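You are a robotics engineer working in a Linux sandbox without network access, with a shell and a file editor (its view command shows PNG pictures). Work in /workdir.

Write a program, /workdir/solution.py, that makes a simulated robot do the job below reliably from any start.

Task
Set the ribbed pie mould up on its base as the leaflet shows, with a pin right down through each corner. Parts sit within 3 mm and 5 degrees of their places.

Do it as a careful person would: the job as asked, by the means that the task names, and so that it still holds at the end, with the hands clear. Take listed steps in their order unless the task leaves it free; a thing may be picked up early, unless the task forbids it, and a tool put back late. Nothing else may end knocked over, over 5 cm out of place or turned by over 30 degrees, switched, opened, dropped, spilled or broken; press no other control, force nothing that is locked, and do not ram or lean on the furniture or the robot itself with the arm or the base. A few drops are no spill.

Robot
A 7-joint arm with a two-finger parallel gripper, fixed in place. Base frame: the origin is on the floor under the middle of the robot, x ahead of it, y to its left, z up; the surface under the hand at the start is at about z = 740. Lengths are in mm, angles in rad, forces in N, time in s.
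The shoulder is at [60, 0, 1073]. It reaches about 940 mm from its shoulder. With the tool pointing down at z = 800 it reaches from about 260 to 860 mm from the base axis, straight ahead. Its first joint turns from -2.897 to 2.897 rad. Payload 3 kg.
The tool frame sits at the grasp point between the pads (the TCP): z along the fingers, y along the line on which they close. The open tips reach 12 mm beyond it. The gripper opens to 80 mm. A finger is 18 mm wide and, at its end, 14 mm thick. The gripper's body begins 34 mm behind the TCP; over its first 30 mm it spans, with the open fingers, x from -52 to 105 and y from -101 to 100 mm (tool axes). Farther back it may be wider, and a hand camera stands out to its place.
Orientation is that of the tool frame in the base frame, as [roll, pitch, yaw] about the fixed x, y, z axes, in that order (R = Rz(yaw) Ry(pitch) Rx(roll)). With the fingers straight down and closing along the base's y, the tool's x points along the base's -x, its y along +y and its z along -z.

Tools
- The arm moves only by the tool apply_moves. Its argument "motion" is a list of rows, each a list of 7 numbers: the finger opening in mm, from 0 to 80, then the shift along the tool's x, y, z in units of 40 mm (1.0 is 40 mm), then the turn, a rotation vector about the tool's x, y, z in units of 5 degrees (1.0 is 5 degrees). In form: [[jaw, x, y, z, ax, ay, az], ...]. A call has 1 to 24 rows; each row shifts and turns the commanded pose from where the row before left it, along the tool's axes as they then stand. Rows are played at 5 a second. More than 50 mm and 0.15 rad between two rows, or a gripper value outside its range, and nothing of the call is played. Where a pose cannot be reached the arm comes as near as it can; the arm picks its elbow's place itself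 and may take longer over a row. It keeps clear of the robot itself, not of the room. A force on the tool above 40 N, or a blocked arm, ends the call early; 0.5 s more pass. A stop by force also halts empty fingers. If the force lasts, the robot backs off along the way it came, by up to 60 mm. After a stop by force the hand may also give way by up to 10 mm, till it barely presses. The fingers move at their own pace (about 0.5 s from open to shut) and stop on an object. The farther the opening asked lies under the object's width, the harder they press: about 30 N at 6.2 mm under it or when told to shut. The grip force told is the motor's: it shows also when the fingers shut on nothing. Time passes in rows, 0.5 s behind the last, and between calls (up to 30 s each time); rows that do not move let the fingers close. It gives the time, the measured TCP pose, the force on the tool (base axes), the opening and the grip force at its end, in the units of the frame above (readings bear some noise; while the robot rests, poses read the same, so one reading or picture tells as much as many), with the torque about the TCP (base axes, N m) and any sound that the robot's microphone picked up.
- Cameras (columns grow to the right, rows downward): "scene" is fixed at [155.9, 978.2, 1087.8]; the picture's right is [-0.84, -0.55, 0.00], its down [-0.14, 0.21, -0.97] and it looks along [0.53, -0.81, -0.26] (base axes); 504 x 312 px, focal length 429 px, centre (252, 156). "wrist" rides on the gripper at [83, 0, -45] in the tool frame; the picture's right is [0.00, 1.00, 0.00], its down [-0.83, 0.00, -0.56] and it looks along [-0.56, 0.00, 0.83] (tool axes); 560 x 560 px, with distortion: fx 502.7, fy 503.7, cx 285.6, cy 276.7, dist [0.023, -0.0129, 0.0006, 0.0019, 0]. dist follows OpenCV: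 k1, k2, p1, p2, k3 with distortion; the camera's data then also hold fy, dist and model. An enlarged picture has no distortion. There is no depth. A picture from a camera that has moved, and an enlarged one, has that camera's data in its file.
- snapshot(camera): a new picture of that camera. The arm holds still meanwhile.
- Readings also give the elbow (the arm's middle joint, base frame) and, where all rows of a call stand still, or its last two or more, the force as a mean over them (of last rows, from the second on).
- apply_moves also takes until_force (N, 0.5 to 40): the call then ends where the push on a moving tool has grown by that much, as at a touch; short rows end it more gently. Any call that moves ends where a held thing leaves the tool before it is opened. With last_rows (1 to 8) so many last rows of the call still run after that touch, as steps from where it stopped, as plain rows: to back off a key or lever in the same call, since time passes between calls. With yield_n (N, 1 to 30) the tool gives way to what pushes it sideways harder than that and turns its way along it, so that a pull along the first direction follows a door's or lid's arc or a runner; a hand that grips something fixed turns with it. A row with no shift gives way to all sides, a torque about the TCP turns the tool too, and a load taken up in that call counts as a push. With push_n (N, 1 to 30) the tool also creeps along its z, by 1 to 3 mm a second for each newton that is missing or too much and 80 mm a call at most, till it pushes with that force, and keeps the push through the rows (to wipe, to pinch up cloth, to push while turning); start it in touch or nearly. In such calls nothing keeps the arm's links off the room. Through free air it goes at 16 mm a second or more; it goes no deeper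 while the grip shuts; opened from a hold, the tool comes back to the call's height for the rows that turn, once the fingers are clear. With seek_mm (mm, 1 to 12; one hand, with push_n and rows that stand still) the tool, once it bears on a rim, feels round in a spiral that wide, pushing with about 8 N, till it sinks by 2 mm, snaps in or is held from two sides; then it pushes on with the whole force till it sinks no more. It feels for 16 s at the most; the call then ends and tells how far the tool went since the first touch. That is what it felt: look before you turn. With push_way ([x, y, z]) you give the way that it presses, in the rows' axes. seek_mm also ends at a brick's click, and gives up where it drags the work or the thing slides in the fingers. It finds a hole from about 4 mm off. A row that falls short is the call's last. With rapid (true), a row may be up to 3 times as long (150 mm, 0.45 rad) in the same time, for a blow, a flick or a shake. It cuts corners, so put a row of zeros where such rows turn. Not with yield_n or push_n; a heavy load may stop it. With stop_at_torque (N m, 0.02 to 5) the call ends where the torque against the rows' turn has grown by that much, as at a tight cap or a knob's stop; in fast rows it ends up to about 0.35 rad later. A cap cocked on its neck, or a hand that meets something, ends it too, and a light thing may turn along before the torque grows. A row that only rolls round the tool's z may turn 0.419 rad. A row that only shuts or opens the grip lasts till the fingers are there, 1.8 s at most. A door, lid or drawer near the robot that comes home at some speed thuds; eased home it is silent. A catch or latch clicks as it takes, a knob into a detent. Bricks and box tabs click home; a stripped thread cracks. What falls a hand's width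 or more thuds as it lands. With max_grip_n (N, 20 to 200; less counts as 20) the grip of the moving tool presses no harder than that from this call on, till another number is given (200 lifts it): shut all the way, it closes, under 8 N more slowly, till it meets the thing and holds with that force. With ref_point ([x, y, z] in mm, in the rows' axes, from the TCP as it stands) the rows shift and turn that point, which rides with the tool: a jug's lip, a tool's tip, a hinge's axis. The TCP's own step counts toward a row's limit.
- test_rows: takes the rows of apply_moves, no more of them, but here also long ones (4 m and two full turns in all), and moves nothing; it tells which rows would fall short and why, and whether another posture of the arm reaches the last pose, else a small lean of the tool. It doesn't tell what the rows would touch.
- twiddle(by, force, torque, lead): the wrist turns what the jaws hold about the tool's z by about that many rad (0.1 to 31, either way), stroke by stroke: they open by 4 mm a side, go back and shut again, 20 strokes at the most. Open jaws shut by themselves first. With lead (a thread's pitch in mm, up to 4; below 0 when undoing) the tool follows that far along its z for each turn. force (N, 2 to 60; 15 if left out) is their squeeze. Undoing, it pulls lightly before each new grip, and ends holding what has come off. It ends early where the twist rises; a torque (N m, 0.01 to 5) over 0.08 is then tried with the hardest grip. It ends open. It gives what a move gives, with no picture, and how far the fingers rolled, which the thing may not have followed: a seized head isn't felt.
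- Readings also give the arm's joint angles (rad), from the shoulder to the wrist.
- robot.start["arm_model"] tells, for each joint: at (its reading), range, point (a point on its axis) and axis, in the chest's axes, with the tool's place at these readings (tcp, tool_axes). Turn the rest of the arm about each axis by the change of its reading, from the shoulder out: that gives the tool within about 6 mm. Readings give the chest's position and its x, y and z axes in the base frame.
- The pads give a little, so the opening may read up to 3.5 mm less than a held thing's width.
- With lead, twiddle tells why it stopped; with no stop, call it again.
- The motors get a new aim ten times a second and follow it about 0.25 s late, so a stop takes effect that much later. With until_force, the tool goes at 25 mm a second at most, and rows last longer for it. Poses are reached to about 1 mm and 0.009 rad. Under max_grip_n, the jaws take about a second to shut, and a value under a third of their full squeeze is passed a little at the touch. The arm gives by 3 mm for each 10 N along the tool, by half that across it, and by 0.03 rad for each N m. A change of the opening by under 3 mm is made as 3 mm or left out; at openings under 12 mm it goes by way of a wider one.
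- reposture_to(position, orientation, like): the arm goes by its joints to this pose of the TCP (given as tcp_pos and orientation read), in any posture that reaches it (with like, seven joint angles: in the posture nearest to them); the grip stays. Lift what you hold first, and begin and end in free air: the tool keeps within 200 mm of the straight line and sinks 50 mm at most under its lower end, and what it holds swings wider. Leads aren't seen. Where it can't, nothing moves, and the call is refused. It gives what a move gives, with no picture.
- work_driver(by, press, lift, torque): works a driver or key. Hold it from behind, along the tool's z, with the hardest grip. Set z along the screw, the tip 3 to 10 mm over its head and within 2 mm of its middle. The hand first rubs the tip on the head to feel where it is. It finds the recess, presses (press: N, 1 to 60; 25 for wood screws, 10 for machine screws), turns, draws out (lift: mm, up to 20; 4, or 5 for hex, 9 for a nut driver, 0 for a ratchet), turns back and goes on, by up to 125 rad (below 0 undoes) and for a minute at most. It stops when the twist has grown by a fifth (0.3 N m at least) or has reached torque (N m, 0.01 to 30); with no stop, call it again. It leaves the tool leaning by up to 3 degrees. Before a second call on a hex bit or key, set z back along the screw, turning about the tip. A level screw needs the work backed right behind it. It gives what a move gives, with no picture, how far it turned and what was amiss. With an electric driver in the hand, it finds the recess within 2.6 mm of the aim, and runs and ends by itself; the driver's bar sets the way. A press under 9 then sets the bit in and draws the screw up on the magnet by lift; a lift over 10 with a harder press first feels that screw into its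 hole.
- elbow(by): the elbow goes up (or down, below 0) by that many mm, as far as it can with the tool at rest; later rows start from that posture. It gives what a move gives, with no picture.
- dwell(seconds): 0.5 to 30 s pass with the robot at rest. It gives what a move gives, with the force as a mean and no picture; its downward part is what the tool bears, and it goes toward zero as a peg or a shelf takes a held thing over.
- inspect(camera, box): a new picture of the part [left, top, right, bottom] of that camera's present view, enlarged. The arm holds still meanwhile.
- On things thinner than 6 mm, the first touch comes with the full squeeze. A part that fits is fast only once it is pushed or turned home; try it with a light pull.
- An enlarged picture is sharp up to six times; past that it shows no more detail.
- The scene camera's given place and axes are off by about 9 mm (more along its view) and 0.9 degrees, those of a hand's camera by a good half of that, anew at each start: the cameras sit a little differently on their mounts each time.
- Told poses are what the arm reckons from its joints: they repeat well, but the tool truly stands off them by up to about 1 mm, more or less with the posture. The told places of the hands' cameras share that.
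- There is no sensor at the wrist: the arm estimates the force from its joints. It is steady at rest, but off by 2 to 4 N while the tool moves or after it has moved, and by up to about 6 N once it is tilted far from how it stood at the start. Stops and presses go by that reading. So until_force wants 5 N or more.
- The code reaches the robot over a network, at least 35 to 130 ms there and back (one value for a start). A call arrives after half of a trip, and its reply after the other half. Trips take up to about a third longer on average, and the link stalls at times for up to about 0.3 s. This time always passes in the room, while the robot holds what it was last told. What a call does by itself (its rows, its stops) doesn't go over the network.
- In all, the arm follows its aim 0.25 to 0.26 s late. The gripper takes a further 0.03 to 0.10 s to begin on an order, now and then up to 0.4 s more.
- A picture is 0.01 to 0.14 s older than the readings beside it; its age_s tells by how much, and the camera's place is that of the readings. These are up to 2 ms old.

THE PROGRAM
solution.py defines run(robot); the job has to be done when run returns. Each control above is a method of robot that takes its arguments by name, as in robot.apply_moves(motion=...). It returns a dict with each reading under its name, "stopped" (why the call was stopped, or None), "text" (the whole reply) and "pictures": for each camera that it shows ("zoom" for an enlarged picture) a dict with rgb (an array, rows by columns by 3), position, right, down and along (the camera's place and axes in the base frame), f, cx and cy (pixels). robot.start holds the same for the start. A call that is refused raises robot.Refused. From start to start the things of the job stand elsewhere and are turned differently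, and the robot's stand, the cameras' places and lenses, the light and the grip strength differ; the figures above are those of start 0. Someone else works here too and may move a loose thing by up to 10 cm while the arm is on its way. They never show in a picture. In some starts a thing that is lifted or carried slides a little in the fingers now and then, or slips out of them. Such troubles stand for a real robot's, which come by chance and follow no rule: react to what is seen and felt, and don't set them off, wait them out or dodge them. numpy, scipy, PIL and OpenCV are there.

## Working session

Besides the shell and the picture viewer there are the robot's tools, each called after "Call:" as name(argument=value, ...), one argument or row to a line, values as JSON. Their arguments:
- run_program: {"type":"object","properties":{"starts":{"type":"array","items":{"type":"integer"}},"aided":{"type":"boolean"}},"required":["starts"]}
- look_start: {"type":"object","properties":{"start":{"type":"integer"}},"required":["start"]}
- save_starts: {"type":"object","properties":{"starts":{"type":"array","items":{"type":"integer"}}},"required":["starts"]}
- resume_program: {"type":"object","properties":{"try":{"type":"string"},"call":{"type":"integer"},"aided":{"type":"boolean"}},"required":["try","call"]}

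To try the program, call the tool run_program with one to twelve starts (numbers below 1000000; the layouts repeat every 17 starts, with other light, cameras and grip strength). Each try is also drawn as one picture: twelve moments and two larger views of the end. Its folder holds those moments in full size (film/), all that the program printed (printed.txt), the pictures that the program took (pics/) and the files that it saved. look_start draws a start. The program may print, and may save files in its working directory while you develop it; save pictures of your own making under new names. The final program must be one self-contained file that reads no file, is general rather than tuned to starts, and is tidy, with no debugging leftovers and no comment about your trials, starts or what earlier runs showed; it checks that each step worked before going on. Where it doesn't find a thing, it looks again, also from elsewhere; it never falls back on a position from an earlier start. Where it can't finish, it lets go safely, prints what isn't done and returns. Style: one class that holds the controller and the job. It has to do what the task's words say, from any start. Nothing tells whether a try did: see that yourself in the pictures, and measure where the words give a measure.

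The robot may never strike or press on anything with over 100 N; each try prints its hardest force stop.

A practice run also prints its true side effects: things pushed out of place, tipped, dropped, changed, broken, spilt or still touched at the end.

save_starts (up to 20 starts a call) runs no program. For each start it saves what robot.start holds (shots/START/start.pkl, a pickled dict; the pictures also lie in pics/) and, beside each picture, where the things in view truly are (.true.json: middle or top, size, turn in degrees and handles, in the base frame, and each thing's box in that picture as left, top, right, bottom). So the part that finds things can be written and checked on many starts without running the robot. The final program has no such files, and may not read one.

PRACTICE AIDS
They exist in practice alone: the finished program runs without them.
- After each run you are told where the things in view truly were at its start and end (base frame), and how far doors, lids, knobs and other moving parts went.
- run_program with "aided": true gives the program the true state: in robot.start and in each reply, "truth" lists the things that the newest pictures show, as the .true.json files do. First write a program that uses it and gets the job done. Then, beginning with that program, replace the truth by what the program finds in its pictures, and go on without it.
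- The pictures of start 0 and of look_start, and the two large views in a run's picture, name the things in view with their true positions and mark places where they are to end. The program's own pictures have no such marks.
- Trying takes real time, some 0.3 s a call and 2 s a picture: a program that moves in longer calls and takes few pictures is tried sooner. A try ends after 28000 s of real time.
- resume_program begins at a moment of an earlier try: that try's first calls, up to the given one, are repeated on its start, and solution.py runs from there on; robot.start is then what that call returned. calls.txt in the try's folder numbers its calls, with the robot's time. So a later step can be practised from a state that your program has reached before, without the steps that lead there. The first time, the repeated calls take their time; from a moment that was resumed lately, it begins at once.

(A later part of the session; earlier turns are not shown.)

```bash
cd /workdir && sed -n 520,1092p dev/p5_job.py | head -300
```

```text
        if lies(part.pose) or part.kind is not PIN:
            found = (fit_lying([view], part.kind, part.pose, (4, 2, 1, 0.5), others) if lies(part.pose) else
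                     best_fit([view], wall_outline(part.kind), part.pose, all_round(2.5), (2, 2, 1.5, 0, 0, 0.02),
                              (1.5, 0.8, 0.5, 0.4), others=others))
            if there := found.support > (0.15 if part.kind is PIN else 0.3):
                part.pose = found.pose
        elif self.off_base(part.pose[:3, 3]) > 10:
            there = self.track_holder(view)
        else:
            on_base = inv(self.base) @ part.pose
            there, part.pose = self.track_base(view), self.base @ on_base
        # A part that has been found at the same spot again and again is there, and only hard to see from here.
        if not there and times_at(self.misses, part) < 2:
            self.misses.append(middle_of(part))
            self.forget(part)
            raise RuntimeError(f"the {part.kind.name} is not where it was")

    def take(self, plan):
        """Grips a part as planned and lifts it."""
        part, grip, flat = plan.part, plan.grip, lies(plan.part.pose)
        self.jaw = plan.opening
        self.reach(shifted(part.pose @ grip.hand, 90 * EZ))
        self.remeasure(part)
        free = not self.glide(shifted(part.pose @ grip.hand, 30 * EZ), 12, until_force=10)
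        if free:
            self.remeasure(part)
            if flat:
                free = self.touch_down(part.pose @ grip.hand, 5, 0.5 * (part.kind is not PIN)) < 3
            else:
                free = not self.glide(part.pose @ grip.hand, 12, until_force=10)
        if not free:
            self.forget(part)
            raise RuntimeError(f"the fingers met something on their way to the {part.kind.name}")
        if not flat:
            self.remeasure(part)
            self.settle(part.pose @ grip.hand, np.zeros((1, 3)), 0.6, 0)
        slack = inv(part.pose @ grip.hand) @ self.tool
        self.forget(part)
        self.lift(part.kind, shifted(grip.held, -slack[:3, 3] * (1, 0, 1)), plan.width)

    def lift(self, kind, taken, width):
        """Shuts the jaws on a part that sits so between them and is at most this wide there, and lifts it."""
        self.jaws(0.0)
        if not (kind.thickness if kind is PIN else width) - 2.5 < self.opening < width + 1.5:
            raise RuntimeError(f"the fingers did not close on the {kind.name}")
        flat = lies(self.tool @ taken)
        if kind is PIN and not flat:
            taken = spun(taken, self.opening)
        self.held = Record(kind=kind, pose=taken, taken=taken, width=self.opening + 0.5, tries=0, felt=False)
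        self.last_seen = None
        up = EZ if flat else (self.tool @ taken)[:3, 2]
        self.glide(shifted(self.tool, 35 * up), 10)
        self.glide(shifted(self.tool, (70 if kind is PIN else 50) * up))

    def take_one(self, kind, parts, places):
        plan = parts and self.plan_grip(parts, places)
        if not plan:
            raise RuntimeError(f"the {kind.name} is {'out of reach' if parts else 'not where it was'}")
        self.take(plan)

    def review(self, wall):
        """Looks at a standing wall and its surroundings once more."""
        middle = wall.pose[:3, 3] + 40 * EZ
        headings = azimuth(middle) + np.array([0, 45, -45]) * DEG
        view = self.look_at(middle, 340, headings[np.abs(np.sin(headings - yaw_of(wall.pose))) > 0.6], (14, 7, 0, -7))
        self.forget(wall)
        self.note_holder([view])
        self.note_walls([view])

    def pick(self, kind):
        """Takes the handiest of the standing parts of this kind, but first any that stands at the base."""
        def choice():
            return [part for part in self.at_hand(kind) if self.base_gap(part) < 15] or self.at_hand(kind)

        if not self.at_hand(kind):
            self.fallen, self.lifts = [], []
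            raise RuntimeError(f"no {kind.name} was found that can be taken")
        if kind is PIN:
            self.count_pins()
        else:
            plan = self.plan_grip(choice(), self.open_slots(kind))
            self.review(plan.part if plan else choice()[0])
        self.take_one(kind, choice(), self.open_slots(kind))

    # ------------------------------------------------------------ putting it in

    def measure_held(self):
        """Measures how the part sits in the hand, where it may have slid down or swung; gives the picture."""
        view, held = self.look(), self.held
        if held.kind is PIN:
            # A slide looks much like a lean.  Unless the pin's reach has been felt, a clear one counts as a slide.
            guess = view.tool @ spun(held.taken, 0)
            slid = best_fit([view], point_outline, guess, [pose((0, 0, -by)) for by in range(4, 22, 4)],
                            (0, 1, 8, 0.02, 0, 0), (3, 2, 1.2, 0.8), orange)
            if not held.felt and slid.support > 0.6 and (inv(guess) @ slid.pose)[2, 3] < -3.5:
                guess = slid.pose
            found = best_fit([view], point_outline, guess, [pose(turn=(0, lean * DEG, 0)) for lean in both_ways(range(3, 30, 3))],
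                             (0.5, 0.7, 0.7, 0.02, 0.03, 0), (2.5, 1.8, 1.2, 0.8), orange, enough=0.62)
        else:
            swings = [inv(held.pose) @ pose(turn=(0, swing * DEG, 0)) @ held.pose for swing in range(-15, 16, 3)]
            for moves in (swings, [pose(along * EX) for along in both_ways((3, 6, 9, 12))]):
                changes = [move @ pose((0, 0, -by)) for move in moves for by in range(0, 22, 3)]
                found = best_fit([view], wall_outline(held.kind), view.tool @ held.pose, changes + [pose(EY), pose(-EY)],
                                 (1.5, 0.7, 1.5, 0.01, 0.02, 0.006), (1.5, 0.7, 0.4, 0.25), enough=0.55)
                if found.support > 0.4:
                    break
        if found.support > 0.4:
            held.pose = inv(view.tool) @ found.pose
            held.pose = spun(held.pose, held.width) if held.kind is PIN else held.pose
        return view

    def note_reach(self, higher):
        """Notes that a touch has shown the held pin's point to be so much higher than reckoned."""
        slide = (inv(self.held.taken) @ self.held.pose)[2, 3] + higher
        self.held.taken, self.held.felt = self.held.taken @ pose((0, 0, slide)), True

    def easiest(self, places, but=None):
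        strain, place = easiest(places, self.held.pose, self.held.width + RELEASE_MARGIN, self.obstacles(but))
        if strain == np.inf:
            raise RuntimeError(f"there is no room to put the {self.held.kind.name} down")
        return place

    def holding_at(self, place, above, aside=0.0):
        """The tool pose that has the held part above this place on the base, and aside of it, outward."""
        outward = unit(place[:3, 3] * (1, 1, 0))
        return self.base @ shifted(place, above * EZ + aside * outward) @ inv(self.held.pose)

    def hover(self, above, aside=0.0):
        """Brings the held part over a slot; gives the slot and the part's place on the base."""
        for _ in range(3):
            place = self.easiest(self.open_slots(self.held.kind))
            self.reach(self.holding_at(place.on_base, above, aside))
            if self.track_base(self.measure_held()):
                return place.slot, place.on_base
            self.refind_base()
        raise RuntimeError("the base can't be made out")

    def height_over(self, place):
        return (inv(self.base) @ self.tool @ self.held.pose)[2, 3] - place[2, 3]

    def release(self):
        width, self.held = self.held.width, None
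        self.jaws(min(80.0, width + RELEASE_MARGIN))
        self.rise(30, 10)
        self.rise(50)

    def put_wall(self):
        """Stands the held wall in the groove.  A side comes in from outside, between the tubes of the ends."""
        kind = self.held.kind
        aside = 14.0 if kind is SIDE else 0.0
        slot, place = self.hover(80, aside)
        place = shifted(place, 0.25 * unit(place[:3, 3] * (1, 1, 0)))
        if kind is SIDE:
            tubes = np.concatenate([apply(end.pose, [(-END.span, 0, 20), (END.span, 0, 20)]) for end in self.slots[:2]])
            place[0, 3] = tubes[tubes[:, 1] * place[1, 3] > 0, 0].mean()
        clear = BASE_TOP - GROOVE_FLOOR + 3
        for search in (2, 3.5, 5):
            if self.glide(self.holding_at(place, clear + 4, aside), 12, until_force=10):
                self.rise(8, 4)
                self.measure_held()
                continue
            self.track_base(self.measure_held())
            self.settle(self.holding_at(place, clear, aside), apply(self.held.pose, [(-kind.span, 0, 0), (kind.span, 0, 0)]))
            if not aside or not self.glide(self.holding_at(place, clear), 2, until_force=8):
                self.rise(-self.height_over(place) - 5, 1, until_force=6)
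                if 3 <= self.height_over(place) < clear:
                    self.play([self.tool] * 3, push_n=8, seek_mm=search)
            if self.height_over(place) < 3:
                slot.pose = place
                self.rise(1.0)
                return self.release()
            self.rise(clear + 1 - self.height_over(place), 4)
        self.glide(self.holding_at(place, self.height_over(place), aside), 4)
        raise RuntimeError(f"the {kind.name} did not go into the groove")

    def put_pin(self):
        """Pushes the held pin down through a corner."""
        slot, place = self.hover(WALL_TOP + 40)
        for _ in range(3):
            self.glide(self.holding_at(place, WALL_TOP + 13), 12, until_force=10)
            view = self.measure_held()
            self.track_base(view)
            corner = self.base @ pose((*place[:2, 3], GROOVE_FLOOR + WALL_TOP))
            mouth = best_fit([view], mouth_outline, corner, all_round(3), (1.5, 1.5, 0.3, 0, 0, 0), (2.5, 1.2, 0.6, 0.3),
                             others=self.load(), enough=0.6)
            if mouth.support > 0.35:
                place[:2, 3] = apply(inv(self.base), mouth.pose[:3, 3])[:2]
            self.settle(self.holding_at(place, WALL_TOP + 5), apply(self.held.pose, [(0, 0, -PIN_LENGTH)]), 0.4)
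            if not self.rise(7 - self.height_over(place), 3, until_force=10):
                self.rise(-self.height_over(place) - 7, 1, until_force=7)
            height = self.height_over(place)
            if height < 8:
                slot.pose = place
                self.rise(1.0)
                return self.release()
            if height > WALL_TOP - 8:
                self.note_reach(WALL_TOP - 1 - height)
            self.rise(max(WALL_TOP + 8 - height, 10), 8)
        raise RuntimeError("the pin did not go down through the corner")

    def put_in(self):
        self.held.tries += 1
        if self.held.kind is PIN:
            self.put_pin()
        else:
            self.put_wall()
        self.check()

    # ------------------------------------------------------------ putting things right

    def set_aside(self):
        """Puts the held part down where it can wait."""
        kind, flat = self.held.kind, lies(self.tool @ self.held.pose)
        try:
            place = self.easiest(self.ramps(kind) if flat else self.free_spots(kind))
        except RuntimeError:
            return self.let_go()
        into_holder = kind is PIN and not flat
        for aside in (0, 0, 2, -2):
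            self.reach(shifted(place.pose @ inv(self.held.pose), (45 if into_holder else 85) * EZ))
            view = self.look() if flat else self.measure_held()
            if into_holder:
                change = inv(self.holder.pose) @ place.pose
                self.track_holder(view)
                place.pose = self.holder.pose @ change
            above = self.touch_down(place.pose @ pose((aside, 0, 0)) @ inv(self.held.pose))
            if above < 4:
                break
            if into_holder and above > 18:
                self.note_reach(HOLDER_TOP + PIN_LENGTH - RING_Z + 1 - above)
        self.release()
        self.last_seen = place.pose[:3, 3]
        if above < 4:
            (self.fallen if flat else self.loose).append(Record(kind=kind, pose=place.pose))

    def let_go(self):
        """Lowers the held part, however it hangs, onto a free bit of the table and opens the hand."""
        points = self.obstacles()
        spots = [self.base[:3, 3] + far * level(turn * DEG) for far in (160, 230) for turn in range(0, 360, 20)]
        spot = min(spots, key=lambda spot: strain(hand(spot + 30 * EZ, azimuth(spot)), 40, points) + self.far_out(spot)
                   - min(140, length(points - spot).min()) / 15)
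        self.reach(hand(spot + 170 * EZ, azimuth(spot)))
        self.rise(-170, 4, until_force=8)
        self.release()
        self.last_seen = spot

    def take_out(self, near):
        """Takes one of the parts that came last out of the mould again, the nearest to this point."""
        parts = self.pins_on_base()
        if not parts:
            slot = min((slot for slot in self.fitted() if slot.kind is self.fitted()[-1].kind),
                       key=lambda slot: length(apply(self.base, slot.place[:3, 3]) - near))
            parts, slot.pose = [Record(kind=slot.kind, pose=self.base @ slot.pose)], None
            self.loose += parts
        self.take_one(parts[0].kind, parts, self.free_spots(parts[0].kind))

    def clear_away(self, wall):
        """Moves a standing wall to where it is less in the way."""
        self.review(wall)
        walls = [part for part in self.at_hand(wall.kind) if length(part.pose[:3, 3] - wall.pose[:3, 3]) < 30]
        self.take_one(wall.kind, walls, self.free_spots(wall.kind))
        self.set_aside()

    def make_room(self, spot):
        """Sets the standing wall aside that is nearest to the spot, or what holds it; tells whether one was near."""
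        distance, wall = min(((gap(thing.pose, thing.kind.boxes, [spot]), thing) for thing in self.things()
                              if thing.kind in (END, SIDE) and not lies(thing.pose)),
                             key=lambda option: option[0], default=(np.inf, None))
        if distance > 130:
            return False
        if self.held:
            self.set_aside()
        elif any(wall is part for part in self.loose):
            self.clear_away(wall)
        else:
            self.take_out(spot)
            self.set_aside()
        return True

    def ramps(self, kind, but=None):
        """Places where a part can lie with its foot toward an edge of the base, to be swung up about that edge."""
        points, places = cloud(self.things(but)), []
        for side, along, run in product(range(4), both_ways((0, 25, 56)), (8,) if kind is PIN else (28, 60)):
            if abs(along) + kind.offsets[0] > BASE_HALF[1 - side % 2] - 25:
                continue
            angle = yaw_of(self.base) + side * np.pi / 2
            out = level(angle)
            edge = self.base[:3, 3] + BASE_HALF[side % 2] * out + along * np.cross(EZ, out)
            at_edge, start = (lying(kind, edge + (kind.foot + by) * out + kind.rest * EZ, angle + np.pi / 2) for by in (0, run))
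            place = Record(pose=start, out=out, run=run, cost=abs(along) / 50 + self.far_out(edge + (run + 85) * out))
            if kind is PIN:
                place.pose = start @ pose((0, 0, -PIN_LENGTH), (-5 * DEG, 0, 0)) @ pose((0, 0, PIN_LENGTH))
            else:
                place.scoop = min(scoops(kind, edge, out, run, points), key=lambda scoop: scoop.cost)
                place.cost += place.scoop.cost
            if place.cost < np.inf and min(gap(T, kind.boxes, points) for T in (at_edge, place.pose)) > 8:
                places.append(place)
        return places

    def meet_edge(self, place):
```

```bash
cd /workdir && sed -n 820,1092p dev/p5_job.py
```

```text
        if not self.glide(shifted(self.tool, -(place.run + 20) * place.out), 2, until_force=8):
            raise RuntimeError("the base's edge was not met")

    def swing_up(self, place, across, up, degrees):
        """Pushes a lying part against the base's edge and swings it up, so far along an arc with these half axes.

        A hand that holds the part straightens up on the way.  Gives the pose in which the edge was met.
        """
        self.meet_edge(place)
        start, lift = self.tool, 0.4 * up
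        self.play([start] * 4 + straight(start, shifted(start, lift * EZ), 1.6), push_n=8,
                  push_way=(-place.out @ start[:3, :3]).tolist())
        lean, heading = lean_and_heading(start)
        hinge = start[:3, 3] - across * place.out
        rest = (self.tool[:3, 3] - hinge) @ place.out
        angles = np.linspace(np.arcsin(lift / up), degrees * DEG, round(degrees / 4.3))
        poses = [pose(hinge + rest * share * place.out + up * np.sin(angle) * EZ, lean * (share if self.held else 1))
                 @ hand((0, 0, 0), heading) for angle, share in zip(angles, np.cos(angles) / np.cos(angles[0]))]
        if self.play(poses[1:], until_force=20):
            raise RuntimeError("the part jammed on its way up")
        return start

    def raise_pin(self, place):
        """Lets the held pin, which lies at the base's edge, turn upright between the pads."""
        ring, reach = self.held.pose[:3, 3], PIN_LENGTH * np.cos(RING_SKEW)
        turned = inv(hand((0, 0, 0), lean_and_heading(self.tool)[1])) @ upright((0, 0, 0), yaw_of(place.pose))
        self.swing_up(place, reach - SHAFT_R, reach, 90)
        self.held.pose = shifted(turned, ring)
        self.glide(shifted(self.tool, 30 * place.out + 8 * EZ), 10)
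        view = self.look()
        leans = [pose(turn=(tilt * DEG, skew, 0)) for tilt in both_ways((0, 8, 16)) for skew in both_ways((0, RING_SKEW))]
        found = best_fit([view], pin_outline, view.tool @ self.held.pose, leans,
                         (1.5, 2, 1.5, 0.1, 0.06, 0.02), (4, 2, 1.2, 0.6), orange, enough=0.7)
        if found.support < 0.45:
            self.let_go()
            raise RuntimeError("the pin did not stand up")
        self.held.pose = self.held.taken = spun(inv(view.tool) @ found.pose, self.held.width)
        self.rise(95)

    def raise_wall(self, place):
        """Lets go of the held wall, which lies at the base's edge, scoops it up by its bead and grips it upright."""
        kind, scoop = self.held.kind, place.scoop
        self.release()
        self.jaw = SCOOP_OPENING
        self.reach(shifted(scoop.hand, 60 * EZ))
        if self.touch_down(scoop.hand, ease=0.5) > 4:
            raise RuntimeError(f"the fingers did not get behind the {kind.name}")
        self.meet_edge(place)
        # The pad has to reach well under the bead, so it feels for the table once more.
        self.glide(shifted(self.tool, 2.5 * place.out))
        self.rise(-6, 1.2, until_force=6)
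        self.rise(0.3)
        start = self.swing_up(place, 52, 57, 40)
        self.glide(shifted(start, 34 * EZ - 29 * place.out), 2.5, until_force=15)
        self.lift(kind, scoop.held, kind.thickness)
        self.glide(shifted(hand((0, 0, 0), lean_and_heading(self.tool)[1]), self.tool[:3, 3] + 15 * EZ))
        view = self.look()
        shifts = [pose((x, 0, z)) for x in both_ways((0, 3, 6)) for z in range(-12, 7, 3)]
        found = best_fit([view], wall_outline(kind), view.tool @ scoop.held, shifts, (2, 0.7, 2, 0.02, 0.04, 0.01),
                         (2.5, 1.2, 0.6, 0.3))
        if found.support < 0.4:
            return self.set_aside()
        self.held.pose = inv(view.tool) @ found.pose

    def stand_up(self, plan):
        """Takes a fallen part to the base's edge and raises it there, so that it ends upright in the hand."""
        kind = plan.part.kind
        self.take(plan)
        if not lies(plan.part.pose):
            return
        if kind is PIN and self.lacks_walls():
            return self.let_go()
        place = self.easiest(self.ramps(kind))
        self.reach(shifted(place.pose @ inv(self.held.pose), 85 * EZ))
        self.touch_down(place.pose @ inv(self.held.pose))
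        self.last_seen = place.pose[:3, 3]
        if kind is PIN:
            self.raise_pin(place)
        else:
            self.raise_wall(place)

    def plan_lift(self, part):
        return self.plan_grip([part], self.ramps(part.kind, but=part) if lies(part.pose) else self.open_slots(part.kind))

    def best_stroke(self, part, strokes_on):
        """The first of the fewest strokes that should leave a fallen part where it can be lifted; or None.

        A stroke has a start, a way (by), the pose in which it should leave the part (end), and the points that it
        moves, with the room that they need.  None is tried twice.
        """
        ramps, others, points = self.ramps(part.kind, but=part), self.things(but=part), self.obstacles(but=part)
        fences = others + [Record(kind=BASE, pose=self.base)]
        farthest = max(3, self.far_out(middle_of(part)))
        routes = [Record(kind=part.kind, pose=part.pose, cost=0, first=None)]
        for _ in range(5):
            longer = {}
            for route in routes:
                for stroke in strokes_on(route, others):
                    end = Record(kind=part.kind, pose=stroke.end, first=route.first or stroke)
                    end.cost = route.cost + stroke.cost + length(stroke.by) / 100 + (out := self.far_out(middle_of(end)))
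                    tried = any(repeats(stroke, old) for old in self.strokes)
                    if out < farthest and not tried and all(keeps_off(fences, at, stroke.by, room) for at, room in stroke.moved):
                        longer.setdefault((*middle_of(end)[:2] // 20, yaw_of(end.pose) // 0.5), end)
            routes = sorted(longer.values(), key=lambda end: end.cost - min(120, length(points - middle_of(end)).min()) / 12)[:40]
            if plans := [plan for end in routes if (plan := self.plan_grip([end], ramps, part))]:
                return min(plans, key=lambda plan: plan.cost + plan.part.cost).part.first
        return None

    def laid_flat(self, part, by, head):
        """The pose of a fallen part, moved so and laid on the table with its top in the direction head."""
        return lying(part.kind, np.r_[(middle_of(part) + by)[:2], self.table + part.kind.rest],
                     np.arctan2(head[1], head[0]) + np.pi / 2)

    def rake_strokes(self, part, others):
        """Yields strokes with a held pin's point on a fallen pin.

        Caught in the crook under its ring, the pin follows and trails its shaft.  Farther down it is only pushed aside.
        """
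        ring, axis = part.pose[:3, 3], part.pose[:3, 2]
        heading, low = np.arctan2(axis[1], axis[0]), (self.table + 4) * EZ
        walls = [thing for thing in others if thing.kind in (END, SIDE)]
        for side, aside, (down, angle, far) in product((1, -1), (8, 5.5), RAKE_STROKES):
            start = self.floor(ring - down * axis - side * aside * level(heading + np.pi / 2))
            by = far * level(heading + side * angle * DEG)
            trail = 2 * np.arctan(np.tan(angle * DEG / 2) * np.exp(-far / 65)) if down < 20 else angle * DEG
            end = self.laid_flat(part, by * (down < 50), level(heading + side * (angle * DEG - trail)))
            moved = [(start * (1, 1, 0) + low, 5)] + [(ring * (1, 1, 0) + low, 10)] * (down < 50)
            if (-3 < (ring - down * axis - start)[2] < 35 and keeps_off(walls, start + 30 * EZ, 0 * EZ, 3)
                    and all(spare_reach(hand(at + 80 * EZ, azimuth(at))) > -25 for at in (start, start + by))):
                yield Record(start=start, by=by, end=end, moved=moved, cost=down / 10 + 8 / aside, jammed=False)

    def rake(self, part, stroke):
        """Makes the stroke with the point of a pin that stood in the holder or, failing that, in the mould."""
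        if not self.held and self.at_hand(PIN):
            self.pick(PIN)
        elif not self.held:
            self.take_out(stroke.start)
        leans = [np.zeros(3)] + [12 * DEG * level(turn * DEG) for turn in range(0, 360, 45)]
        places = [Record(pose=pose(stroke.start, lean) @ upright(PIN_LENGTH * EZ, turn * DEG), cost=5 * length(lean))
                  for lean in leans for turn in range(0, 360, 30)]
        points = self.obstacles(but=part)
        for place in places:
            place.cost += strain(shifted(place.pose, stroke.by) @ inv(self.held.pose), self.held.width, points)
        place = self.easiest(places, part)
        self.reach(shifted(place.pose, 105 * EZ) @ inv(self.held.pose))
        self.measure_held()
        for nudge in (0, 2, -2, 4):
            goal = shifted(place.pose, nudge * unit(stroke.by)) @ inv(self.held.pose)
            self.glide(shifted(goal, 14 * EZ), 12, until_force=10)
            self.settle(shifted(goal, 14 * EZ), apply(self.held.pose, [(0, 0, -PIN_LENGTH)]), 0.6)
            if (above := self.touch_down(goal, ease=1.3)) < 3.3:
                break
        if abs(1.3 - above) < 2:
            self.note_reach(1.3 - above)
        self.forget(part)
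        self.last_seen = apply(stroke.end, (0, 0, -30))
        stations = []
        for share in np.linspace(0, 1, int(length(stroke.by) / 3)):
            step = self.floor(stroke.start + share * stroke.by, 6)[2] - stroke.start[2] - min(0, above)
            stations.append(shifted(self.tool, share * stroke.by + step * (step < -4) * EZ))
        stroke.jammed = self.play([T for a, b in zip(stations, stations[1:]) for T in straight(a, b, 4)], until_force=8)
        self.glide(shifted(self.tool, 8 * EZ - 2 * unit(stroke.by)), 4)
        self.rise(100)
        self.note_pin_near(self.last_seen)

    def drag_strokes(self, part, others):
        """Yields strokes with the fingertips on a fallen wall."""
        start, head, points = middle_of(part), part.pose[:3, 2], cloud(others)
        plate = apply(self.laid_flat(part, 0, head), list(product(np.linspace(-1, 1, 9) * part.kind.span, [0], (3, 31, 59))))
        poses = [on_tips(start + 2 * EZ, turn * DEG, pitch) for turn in range(0, 360, 30) for pitch in FLAT_PITCHES]
        costs = [strain(T, 0, points) + strain(shifted(T, 60 * EZ), 0, points) for T in poses]
        for turn, far in product(range(0, 360, 20), (50, 100, 160)):
            by = far * level(turn * DEG)
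            cost, T = min(((cost + strain(shifted(T, by), 0, points), T) for cost, T in zip(costs, poses) if cost < np.inf),
                          key=lambda option: option[0], default=(np.inf, None))
            if cost < np.inf:
                yield Record(start=start, by=by, end=self.laid_flat(part, by, head), moved=[(plate, 6)], cost=cost / 4,
                             jammed=False, hand=T)

    def drag(self, part, stroke):
        self.jaws(0.0)
        self.reach(shifted(stroke.hand, 90 * EZ))
        self.forget(part)
        if self.touch_down(stroke.hand) < 6:
            self.play([self.tool] * 3 + straight(self.tool, shifted(self.tool, stroke.by), 5), push_n=6,
                      push_way=(-self.tool[2, :3]).tolist())
            self.last_seen = self.last_seen + stroke.by
        self.rise(90)

    def rescue(self, part):
        """Takes the next step with a fallen part: stands it up, draws it clear or makes room; tells whether it did."""
        spot = middle_of(part)
        in_the_way = self.off_base(spot) < 40
        if part.kind is PIN and self.lacks_walls() and not in_the_way:
            return False
        strokes_on, make_stroke = (self.rake_strokes, self.rake) if part.kind is PIN else (self.drag_strokes, self.drag)
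        # A pin can't be raked out of the mould: its ring would catch in the groove.
        walled_in = part.kind is PIN and self.fitted() and beside(self.base, (CORNER_X, CORNER_Y), spot) < 2
        if times_at(self.lifts, part) < 2 and (plan := self.plan_lift(part)):
            if self.held:
                return False
            self.lifts.append(spot)
            self.stand_up(plan)
        elif not walled_in and (stroke := self.best_stroke(part, strokes_on)):
            self.strokes.append(stroke)
            make_stroke(part, stroke)
        elif part.kind is PIN:
            return in_the_way and self.make_room(spot)
        else:
            return self.make_room(spot if self.ramps(part.kind, but=part) else self.base[:3, 3])
        return True

    def regroup(self):
        """After a setback: lifts the hand clear and looks the mould over."""
        if self.tool[2, 3] < self.table + 150:
            if not self.held:
                self.jaws(min(80.0, self.opening + RELEASE_MARGIN))
            self.rise(self.table + 150 - self.tool[2, 3], 12)
        if self.base is not None:
            view = self.check()
            if PIN in self.unseen():
                seats = [self.seated(slot, view) for slot in self.empty(PIN)]
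                self.loose += [Record(kind=PIN, pose=self.base @ seat) for seat in seats if seat is not None]

    # ------------------------------------------------------------ the whole

    def advance(self):
        """Takes the next step toward the finished mould."""
        if self.base is None:
            self.calibrate()
        kind = next(kind for kind in ORDER if self.empty(kind))
        blocked = any(slot.kind.rank > kind.rank for slot in self.fitted())
        if self.unseen() and (self.last_seen is not None or not (self.held or self.at_hand(kind))):
            self.seek()
        if self.held:
            sound = self.held.tries < 2 and not lies(self.tool @ self.held.pose)
            if sound and self.held.kind is PIN and any(self.rescue(part) for part in self.fallen if part.kind is PIN):
                return
            if sound and self.held.kind is kind and not blocked:
                self.put_in()
            else:
                self.set_aside()
        elif blocked:
            self.take_out(apply(self.base, self.empty(kind)[0].place[:3, 3]))
        elif strays := [part for part in self.loose if part.kind is not PIN and self.base_gap(part) < 15
                        and (part.kind is not kind or any(other.kind is not PIN for other in self.fallen))]:
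            self.clear_away(strays[0])
        elif not any(self.rescue(part) for part in self.fallen):
            self.pick(kind)

    def run(self):
        setbacks, troubled = 0, False
        for _ in range(MOST_STEPS):
            try:
                if troubled:
                    troubled = False
                    self.regroup()
                if setbacks >= MOST_SETBACKS or len(self.fitted()) == len(self.slots):
                    break
                self.advance()
            except (RuntimeError, self.robot.Refused) as trouble:
                print(f"Setback: {trouble}.")
                setbacks, troubled = setbacks + 1, True
        for way in (self.set_aside, self.let_go, self.release):
            with suppress(RuntimeError, self.robot.Refused):
                if self.held:
                    way()
        left = [f"{len(self.empty(kind))} {kind.name}(s)" for kind in ORDER if self.empty(kind)]
        print(f"Not done: {', '.join(left)} not in place." if left else "The mould is set up.")


def run(robot):
    MouldJob(robot).run()
```

```bash
cd /workdir && cat dev/p2_fit.py && sed -n 1,110p dev/p3_find.py
```

```text
# ---------------------------------------------------------------- outlines of the parts
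# An outline is a function of the eye's place in the part's frame.  It gives the edges seen from there
# as rows of [point, tangent, way toward the brighter side (zero where that is not known)].

def line(a, b, count, brighter=(0, 0, 0)):
    a, b = np.asarray(a, float), np.asarray(b, float)
    points = a + np.linspace(0, 1, count)[:, None] * (b - a)
    return np.stack(np.broadcast_arrays(points, unit(b - a), np.asarray(brighter, float)), 1)


def circle(centre, radius, count, brighter_outside=0):
    angle = np.arange(count) * 2 * np.pi / count
    out = np.stack([np.cos(angle), np.sin(angle), 0 * angle], 1)
    return np.stack([centre + radius * out, np.cross(EZ, out), brighter_outside * out], 1)


def rod(eye, a, b, radius, count, brighter_outside=0, end_radius=None):
    """The two flanks of a round rod from a to b."""
    a, b = np.asarray(a, float), np.asarray(b, float)
    axis = unit(b - a)
    toward = eye - a - axis * ((eye - a) @ axis)
    sine = min(radius / length(toward), 0.9)
    flanks = [sine * unit(toward) + s * np.sqrt(1 - sine ** 2) * np.cross(axis, unit(toward)) for s in (-1, 1)]
    end_radius = radius if end_radius is None else end_radius
    return np.concatenate([line(a + radius * n, b + end_radius * n, count, brighter_outside * n) for n in flanks])


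def behind_tube(eye, points, x, heights):
    """Which of the points the upright tube at (x, 0) hides from the eye."""
    d, start = eye - points, points[:, :2] - (x, 0)
    a, b = (d[:, :2] ** 2).sum(1) + 1e-9, (start * d[:, :2]).sum(1)
    root = b * b - a * ((start ** 2).sum(1) - (TUBE_R - 0.2) ** 2)
    enter, leave = [(-b + s * np.sqrt(np.maximum(root, 0))) / a for s in (-1, 1)]
    levels = (np.array(heights)[:, None] - points[:, 2]) / (d[:, 2] + 1e-9)
    return (root > 0) & (np.maximum(np.maximum(enter, levels.min(0)), 1e-3) < np.minimum(leave, levels.max(0)))


def behind_plate(kind, eye, points):
    """Which of a wall's own points its plate, bead and foot hide from the eye."""
    cores = (0.7, 0, BEAD_Z), (BEAD_R - 0.6, BEAD_Z - 1.2, BEAD_Z + 1.2), (FOOT_HALF - 0.3, 0, 0.8)
    return np.any([behind_box(eye, points, *box(kind.half - 0.3, *core)) for core in cores], 0)


def box_outline(half, top, brighter_outside):
    def outline(eye):
        edges = []
        for across, along, reach, run in ((EX, EY, half[0], half[1] - 3), (EY, EX, half[1], half[0] - 3)):
            for out in (across, -across):
                middle = out * reach + EZ * (0 if eye @ out > reach else top)
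                edges.append(line(middle - along * run, middle + along * run, int(run / 2), brighter_outside * out))
        return np.concatenate(edges)
    return outline


base_outline = box_outline(BASE_HALF, BASE_TOP, 1)


def mouth_outline(eye, centre=(0, 0, 0), count=32):
    """The top of a tube: its rim, its countersink and its dark bore."""
    centre = np.asarray(centre, float)
    bore = circle(centre - SINK_DEPTH * EZ, BORE_R, count, 1)
    sight = eye - bore[:, 0]
    through = bore[:, 0] + sight * SINK_DEPTH / sight[:, 2:] - centre
    return np.concatenate([circle(centre, TUBE_R, count), circle(centre, SINK_R, count),
                           bore[length(through) < SINK_R - 0.3]])


def wall_outline(kind, sunk=0.0):
    """A wall's edges, without those in its lowest sunk mm."""
    def outline(eye):
        count, run = int(kind.half / 1.5), kind.half - 1
        edges = np.concatenate(
            [rod(eye, (-run, 0, BEAD_Z), (run, 0, BEAD_Z), BEAD_R, count)]
            + [line((-run, y, FOOT_TOP), (run, y, FOOT_TOP), count) for y in (-FOOT_HALF, FOOT_HALF)]
            + [line((x, -5, FOOT_TOP), (x, 5, FOOT_TOP), 6) for x in (-kind.half, kind.half)])
        low, high = kind.tube
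        tubes = []
        for x in (-kind.span, kind.span):
            edges = edges[~behind_tube(eye, edges[:, 0], x, kind.tube)]
            hem = circle(np.array([x, 0, low]), TUBE_R, 32)
            hem = hem[(unit(eye - hem[:, 0]) * (hem[:, 0] - (x, 0, low))).sum(1) > 0.3]
            tubes += [mouth_outline(eye, (x, 0, high)), hem, rod(eye, (x, 0, low + 1), (x, 0, high - 1), TUBE_R, 12)]
        edges = np.concatenate([edges] + tubes)
        return edges[~behind_plate(kind, eye, edges[:, 0]) & (edges[:, 0, 2] >= sunk)]
    return outline


def flat_outline(kind):
    """The edges of a wall that lies with its y up."""
    def outline(eye):
        count, run, (low, high) = int(kind.half / 2.5), kind.half - 1, kind.tube
        free = (high + 2, BEAD_Z - 2) if low == 0 else (2, low - 2)
        edges = [rod(eye, (-run, 0, BEAD_Z), (run, 0, BEAD_Z), BEAD_R, count),
                 line((-run, FOOT_HALF, FOOT_TOP / 2), (run, FOOT_HALF, FOOT_TOP / 2), 2 * count)]
        for s in (-1, 1):
            edges += [line((s * kind.half, 0, free[0]), (s * kind.half, 0, free[1]), 12),
                      rod(eye, (s * kind.span, 0, low + 1), (s * kind.span, 0, high - 1), TUBE_R, 12)]
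            edges += [circle(np.array([s * kind.span, 0, z]), TUBE_R, 16)[1:8] for z in kind.tube]
        return np.concatenate(edges)
    return outline


def mould_outline(parts):
    """The base with the walls among these parts, whose poses are given in its frame."""
    def outline(eye):
        view = Record(pose=pose(eye))
        edges = base_outline(eye)
        pieces = [edges[~behind_things(parts, view, edges[:, 0])]]
        for part in parts:
            if part.kind is not PIN:
                edges = wall_outline(part.kind, BASE_TOP)(apply(inv(part.pose), eye)) @ part.pose[:3, :3].T
                edges[:, 0] += part.pose[:3, 3]
                pieces.append(edges[~behind_things([p for p in parts if p is not part], view, edges[:, 0])])
        return np.concatenate(pieces)
    return outline


def finger_outline(opening):
    """The edges of the fingertips and of the seams behind the pads, in the tool frame."""
    y = opening / 2
    edges = np.concatenate([edge for s in (-1, 1) for edge in (
        line((8.6, s * (y + 9.43), -5), (8.6, s * (y + 9.43), 5), 10, s * EY),
        line((6.85, s * (y + 1.5), 11.47), (6.85, s * (y + 8.5), 11.47), 8, EZ))])
    return lambda eye: edges


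def ring_outline(eye):
    """A pin's ring, seen more or less from its face."""
    angle = np.linspace(-60, 240, 31) * DEG
    out = np.stack([np.cos(angle), 0 * angle, np.sin(angle)], 1)
    tangent = np.cross(EY, out)
    flank = unit(np.cross(tangent, RING_R * out - eye))
    return np.concatenate([np.stack([RING_R * out + WIRE_R * n, tangent, -n], 1) for n in (flank, -flank)])


def point_outline(eye):
    """The lower half of a pin's shaft, and its point."""
    neck, tip = (CONE_LENGTH - PIN_LENGTH) * EZ, (TIP_R - PIN_LENGTH) * EZ
    across = unit(np.cross(EZ, eye - tip))
    out = unit(np.cross(across, eye - tip))
    return np.concatenate([rod(eye, -44 * EZ, neck + 2 * EZ, SHAFT_R, 9, -1), rod(eye, neck, tip, SHAFT_R, 8, -1, TIP_R),
                           line(tip + TIP_R * out - 0.2 * across, tip + TIP_R * out + 0.2 * across, 5, -out)])


def pin_outline(eye):
    return np.concatenate([ring_outline(eye), rod(eye, -14 * EZ, -42 * EZ, SHAFT_R, 15, -1), point_outline(eye)])


# ---------------------------------------------------------------- fitting outlines to pictures

def tone(view):
    """The picture, smoothed, on a scale where equal steps mean about equal contrast."""
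    if not hasattr(view, "tone"):
        view.tone = cv2.GaussianBlur(view.rgb, (0, 0), 0.6) / np.median(view.rgb.mean(2).clip(90, None))
    return view.tone


def find_edges(view, outline, T, reach, paint=tone, others=()):
    """Seeks each edge of the outline in the picture, up to reach mm to either side of where T puts it."""
    eye = view.pose[:3, 3]
    edges = outline(apply(inv(T), eye))
    points = apply(T, edges[:, 0])
    pixels = project(view, points)
    seen = inside(view, pixels, 3)
    if others is not None:
        seen &= ~behind_fingers(view, points) & ~behind_things(others, view, points)
    edges, points, pixels = edges[seen], points[seen], pixels[seen]
    if not len(points):
        return None
    normal = unit(project(view, points + 0.05 * edges[:, 1] @ T[:3, :3].T) - pixels) @ [[0, 1], [-1, 0]]
    polarity = np.sign(((project(view, points + 0.05 * edges[:, 2] @ T[:3, :3].T) - pixels) * normal).sum(1))
    scale = view.f[0] / ((points - eye) @ view.pose[:3, 2])
    width = np.maximum(reach * scale, 1.5)
    step = max(0.33, width.max() / 40)
    offsets = np.arange(-np.ceil(width.max() / step) - 6, np.ceil(width.max() / step) + 7) * step
    profile = sample(paint(view), pixels[:, None] + normal[:, None] * offsets[:, None])
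    slope = gaussian_filter1d(profile, 1.5, axis=1, order=1) / step
    strength = np.where(polarity[:, None] == 0, np.sqrt((slope ** 2).mean(2)), slope.mean(2) * polarity[:, None])
    before, here, after = strength[:, :-2], strength[:, 1:-1], strength[:, 2:]
    away = np.abs(offsets[1:-1]) / width[:, None]
    merit = np.where((here >= before) & (here > after) & (away <= 1), here * (1 - 0.6 * away ** 2), 0)
    at = np.arange(len(points)), merit.argmax(1)
    offset = offsets[1:-1][at[1]] + step * (before[at] - after[at]) / np.minimum(
        2 * (before[at] - 2 * here[at] + after[at]), -1e-9)
    weight = np.where(merit[at] > 0, np.clip((here[at] - 0.012) / 0.04, 0, 1), 0)
    pixels = pixels + normal * np.where(weight > 0, offset, 0)[:, None]
    tangent = normal @ [[0, 1], [-1, 0]]
    lengthwise = np.sqrt(((sample(paint(view), pixels + tangent) - sample(paint(view), pixels - tangent)) ** 2).mean(1))
    weight *= np.clip(2 - 2.5 * lengthwise / np.maximum(here[at], 1e-6) / 2, 0, 1)
    return Record(view=view, points=edges[:, 0], pixels=pixels, normal=normal, weight=weight, scale=scale, width=width)


def misfit(found, T):
    return ((project(found.view, apply(T, found.points)) - found.pixels) * found.normal).sum(1)


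def fit(views, outline, guess, spread, reaches, paint=tone, others=(), play=0.04):
    """Moves the outline from guess onto the edges in the pictures.

    spread tells how far it may be from guess, along and about its own axes; reaches gives the width
    of the search in each round; others are the things that may hide it besides the fingers (None:
    not even those); play is how many mm plain edges may stray.  The result holds the pose, the
    square of its distance from guess in spreads (effort), the outline's points that are in view,
    how well each was found there (hits) and the mean of that (support).
    """
    spread = np.asarray(spread, float)
    free = np.flatnonzero(spread)
    change = np.zeros(6)

    def posed(x):
        return guess @ pose(x[:3], x[3:])

    for reach in reaches:
        found = [f for f in (find_edges(v, outline, posed(change), reach, paint, others) for v in views) if f]
        if not found:
            return Record(pose=guess, points=np.zeros((0, 3)), hits=np.zeros(0), support=0.0, effort=0.0)
        weight, scale, width = (np.concatenate([getattr(f, k) for f in found]) for k in ("weight", "scale", "width"))
        noise = np.hypot(0.3, play * scale) if paint is tone else np.hypot(0.6, 0.25 * scale)

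        def residual(x):
            return np.concatenate([misfit(f, posed(x)) for f in found])

        error = residual(change)
        slopes = np.stack([(residual(change + 1e-4 * np.eye(6)[k]) - error) / 1e-4 for k in free], 1)
        step = np.zeros(len(free))
        for tolerance in (1.0, 0.6, 0.35, 0.25, 0.25):
            miss = (error + slopes @ step) / np.maximum(tolerance * width, noise)
            trust = weight / (1 + miss ** 2) ** 2 / (3 * noise) ** 2
            certainty = slopes.T @ (slopes * trust[:, None]) + np.diag(spread[free] ** -2)
            step = -np.linalg.solve(certainty, slopes.T @ (trust * error) + change[free] / spread[free] ** 2)
        change[free] += step
    hits = weight * (np.abs(residual(change)) < 2 * noise)
    return Record(pose=posed(change), points=np.concatenate([f.points for f in found]), hits=hits,
                  support=hits.mean(), effort=((change[free] / spread[free]) ** 2).sum())


def best_fit(views, outline, guess, changes, *settings, enough=1.0, **options):
    """Fits from guess and, unless that finds enough support, from these changes of it, which must do clearly better."""
    fits = [fit(views, outline, guess, *settings, **options)]
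    if fits[0].support < enough:
        fits += [fit(views, outline, guess @ change, *settings, **options) for change in changes]
    return max(fits, key=lambda found: found.support - 0.03 * min(found.effort, 4) + 0.06 * (found is fits[0]))


def fit_mount(views, base):
    """Finds how the camera sits on the hand from views of the base and the fingers: (mount, base), or None."""
    def unpack(x):
        return pose(x[:3], x[3:6]), shifted(base, x[6:9]) @ upright((0, 0, 0), x[9])

    def residual(x):
        mount, T = unpack(x)
        for view in views:
            view.pose = view.told @ mount
        prior = np.r_[x[:3] / 20, x[3:6] / (2 * DEG), (T[2, 3] - TABLE_Z) / 1.5]
        return np.concatenate([misfit(f, T) * f.weight * 0.5 for f in on_base]
                              + [misfit(f, f.view.tool) * f.weight for f in on_fingers] + [prior])

    def edges(view, outline, guess, spread, reaches, others):
        own = fit([view], outline, guess, spread, reaches, others=others)
        return [find_edges(view, outline, own.pose, reaches[-1], others=others)] if own.support > 0.5 else []

    x, on_fingers = np.zeros(10), []
    for doubt in (25, 8, 4):
        on_base = [f for view in views for f in edges(
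            view, base_outline, unpack(x)[1], (doubt, doubt, 3, 0, 0, 0.02), (doubt, doubt / 2, doubt / 4, 1.5, 1.5), ())]
        if len(on_base) < 4:
            return None
        x = least_squares(residual, x, loss="soft_l1", f_scale=0.4, x_scale="jac").x
        residual(x)
        on_fingers = [f for view in views for f in edges(
            view, finger_outline(view.opening), view.tool, (4, 4, 4, 0.01, 0, 0.01), (4, 2.5, 1.2, 1), None)]
    return unpack(x) if len(on_fingers) > 2 and np.percentile(np.abs(residual(x)), 75) < 0.6 else None


# ---------------------------------------------------------------- finding things

def hue(view):
    """How warm each pixel's colour is: the log of red over blue."""
    smooth = cv2.GaussianBlur(view.rgb, (0, 0), 1.0)
    return np.log((smooth[..., 0] + 8) / (smooth[..., 2] + 8))


def clear_of_fingers(view):
    """The mask of the pixels that the fingers don't cover."""
    mask = np.ones(view.rgb.shape[:2], np.uint8)
    for low, high in finger_boxes(view.opening):
        corners = np.array(np.meshgrid(*zip(low, high))).reshape(3, -1).T
        hull = cv2.convexHull(project(view, apply(view.tool, corners)).clip(-5000, 5000).astype(np.int32))
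        cv2.fillConvexPoly(mask, hull, 0)
    return mask > 0


def patches(view, mask, z, least, grain=5):
    """The mask's patches of at least so many mm2 and grain px across, each as the smallest rectangle round it at height z."""
    mask = cv2.morphologyEx((mask & clear_of_fingers(view)).astype(np.uint8), cv2.MORPH_OPEN, np.ones((grain, grain)))
    found = []
    for contour in cv2.findContours(mask, cv2.RETR_EXTERNAL, cv2.CHAIN_APPROX_NONE)[0]:
        rim = on_plane(view, contour[:, 0], z)[:, :2].astype(np.float32)
        area = cv2.contourArea(rim)
        if area >= least:
            middle, (a, b), angle = cv2.minAreaRect(rim)
            found.append(Record(pose=upright((*middle, TABLE_Z), angle * DEG + (a < b) * np.pi / 2),
                                size=np.array([max(a, b), min(a, b)]), area=area))
    return sorted(found, key=lambda patch: -patch.area)


def base_patches(view):
    """Dark blue patches that may be the base or a part of it."""
    light, warmth = view.rgb.mean(2), hue(view)
    bright = light > np.percentile(light, 70)
    mask = (light < 0.62 * np.median(light[bright])) & (warmth < np.median(warmth[bright]) - 0.4)
    return [p for p in patches(view, mask, TABLE_Z + BASE_TOP, 2500) if p.size[0] < 290 and p.size[1] < 175]


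def whole_base(view, z):
    """The base, where the picture shows all of it, else None."""
    for patch in base_patches(view):
        if np.all(np.abs(patch.size / BASE_HALF / 2 - 1) < 0.18):
            patch.pose[2, 3] = z
            found = fit([view], base_outline, patch.pose, (20, 20, 20, 0, 0, 0.2), (12, 6, 3, 1.5))
            if found.support > 0.55:
                return found.pose
    return None


def plan_view(view, image, z, step):
    """The image as from straight above, on a grid at height z: (its points, the values, which are in view)."""
    corners = on_plane(view, list(product((0, image.shape[1]), (0, image.shape[0]))), z)
    eye = view.pose[:3, 3]
    low, high = [np.clip(f(corners[:, :2], 0), eye[:2] - 520, eye[:2] + 520) for f in (np.min, np.max)]
    grid = np.stack(np.meshgrid(np.arange(low[0], high[0], step), np.arange(low[1], high[1], step), [z]), -1)[:, :, 0]
    pixels = project(view, grid).astype(np.float32)
    valid = inside(view, pixels, 6) & (cv2.remap(clear_of_fingers(view).astype(np.uint8), pixels, None, 0) > 0)
    return grid, cv2.remap(image.astype(np.float32), pixels, None, cv2.INTER_LINEAR), valid


def bores(view, z):
    """Places at height z where the picture shows a dark spot of a bore's size, the clearest first."""
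    grid, plan, valid = plan_view(view, np.log(view.rgb.mean(2) + 15), z, 0.8)
    plan = cv2.GaussianBlur(plan, (0, 0), 1.1)
    ring = np.stack([np.roll(plan, (round(6 * np.sin(a)), round(6 * np.cos(a))), (0, 1))
                     for a in np.arange(10) * np.pi / 5])
    depth = cv2.GaussianBlur(np.partition(ring, 1, axis=0)[1] - plan, (0, 0), 0.8)
    peaks = (depth == cv2.dilate(depth, np.ones((9, 9)))) & (depth > 0.2) & valid
    return grid[peaks][np.argsort(-depth[peaks])][:60]


def glint(view, T, kind):
    """For points along a wall's bead: whether they are in view, and how surely a bright line runs there."""
    points = apply(T, line((2 - kind.half, 0, BEAD_Z + 1), (kind.half - 2, 0, BEAD_Z + 1), 24)[:, 0])
    across = unit(np.cross(T[:3, 0], points - view.pose[:3, 3]))
    pixels = project(view, points[:, None] + across[:, None] * np.arange(-5, 5.1, 0.5)[:, None])
    profile = sample(tone(view), pixels)[..., 2]
    height = profile[:, 6:15].max(1) - np.maximum(profile[:, :8].min(1), profile[:, 13:].min(1))
    seen = inside(view, pixels[:, 10], 3) & ~behind_fingers(view, points)
    return seen, seen * np.clip((height - 0.05) / 0.12, 0, 1)


def wall_likeness(kind, views, fits):
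    """From 0 to 1, how well the pictures show both mouths of a wall and both halves of its bead."""
    x, z = np.concatenate([f.points for f in fits]).T[::2]
    hits = np.concatenate([f.hits for f in fits])
    mouth = (np.abs(x) > kind.half + 0.1) & (z > kind.tube[1] - SINK_DEPTH - 0.1)
    seen, bright = np.sum([glint(view, f.pose, kind) for view, f in zip(views, fits)], 0).reshape(2, 2, -1).sum(2)
    parts = [hits[piece].sum() / (piece.sum() + 4) for piece in (mouth & (x < 0), mouth & (x > 0))]
    return np.prod(np.r_[parts, bright / (seen + 1)] + 0.02) ** 0.25


def walls_in(views, kind, z, others):
    """The walls of this kind that stand at height z in these pictures, the likeliest first."""
    spots = [(spot, view) for view in views for spot in bores(view, z + kind.tube[1] - SINK_DEPTH)
             if not behind_things(others, view, spot)]
    places = np.array([spot for spot, _ in spots]).reshape(-1, 3)
    outline, found = wall_outline(kind), []
    apart = np.abs(length(places[:, None] - places) - 2 * kind.span)
    for i, j in zip(*np.nonzero(np.triu(apart < 2 + kind.span / 40))):
        way = places[j] - places[i]
        guess = upright((*(places[i] + way / 2)[:2], z), np.arctan2(way[1], way[0]))
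        pair = [spots[i][1]] if spots[i][1] is spots[j][1] else [spots[i][1], spots[j][1]]
        fits = [fit([view], outline, guess, (1.5, 1.5, 0.5, 0, 0, 0.02), (1.2, 0.7)) for view in pair]
        found.append(Record(kind=kind, pose=guess, likeness=wall_likeness(kind, pair, fits)))
    walls = []
```

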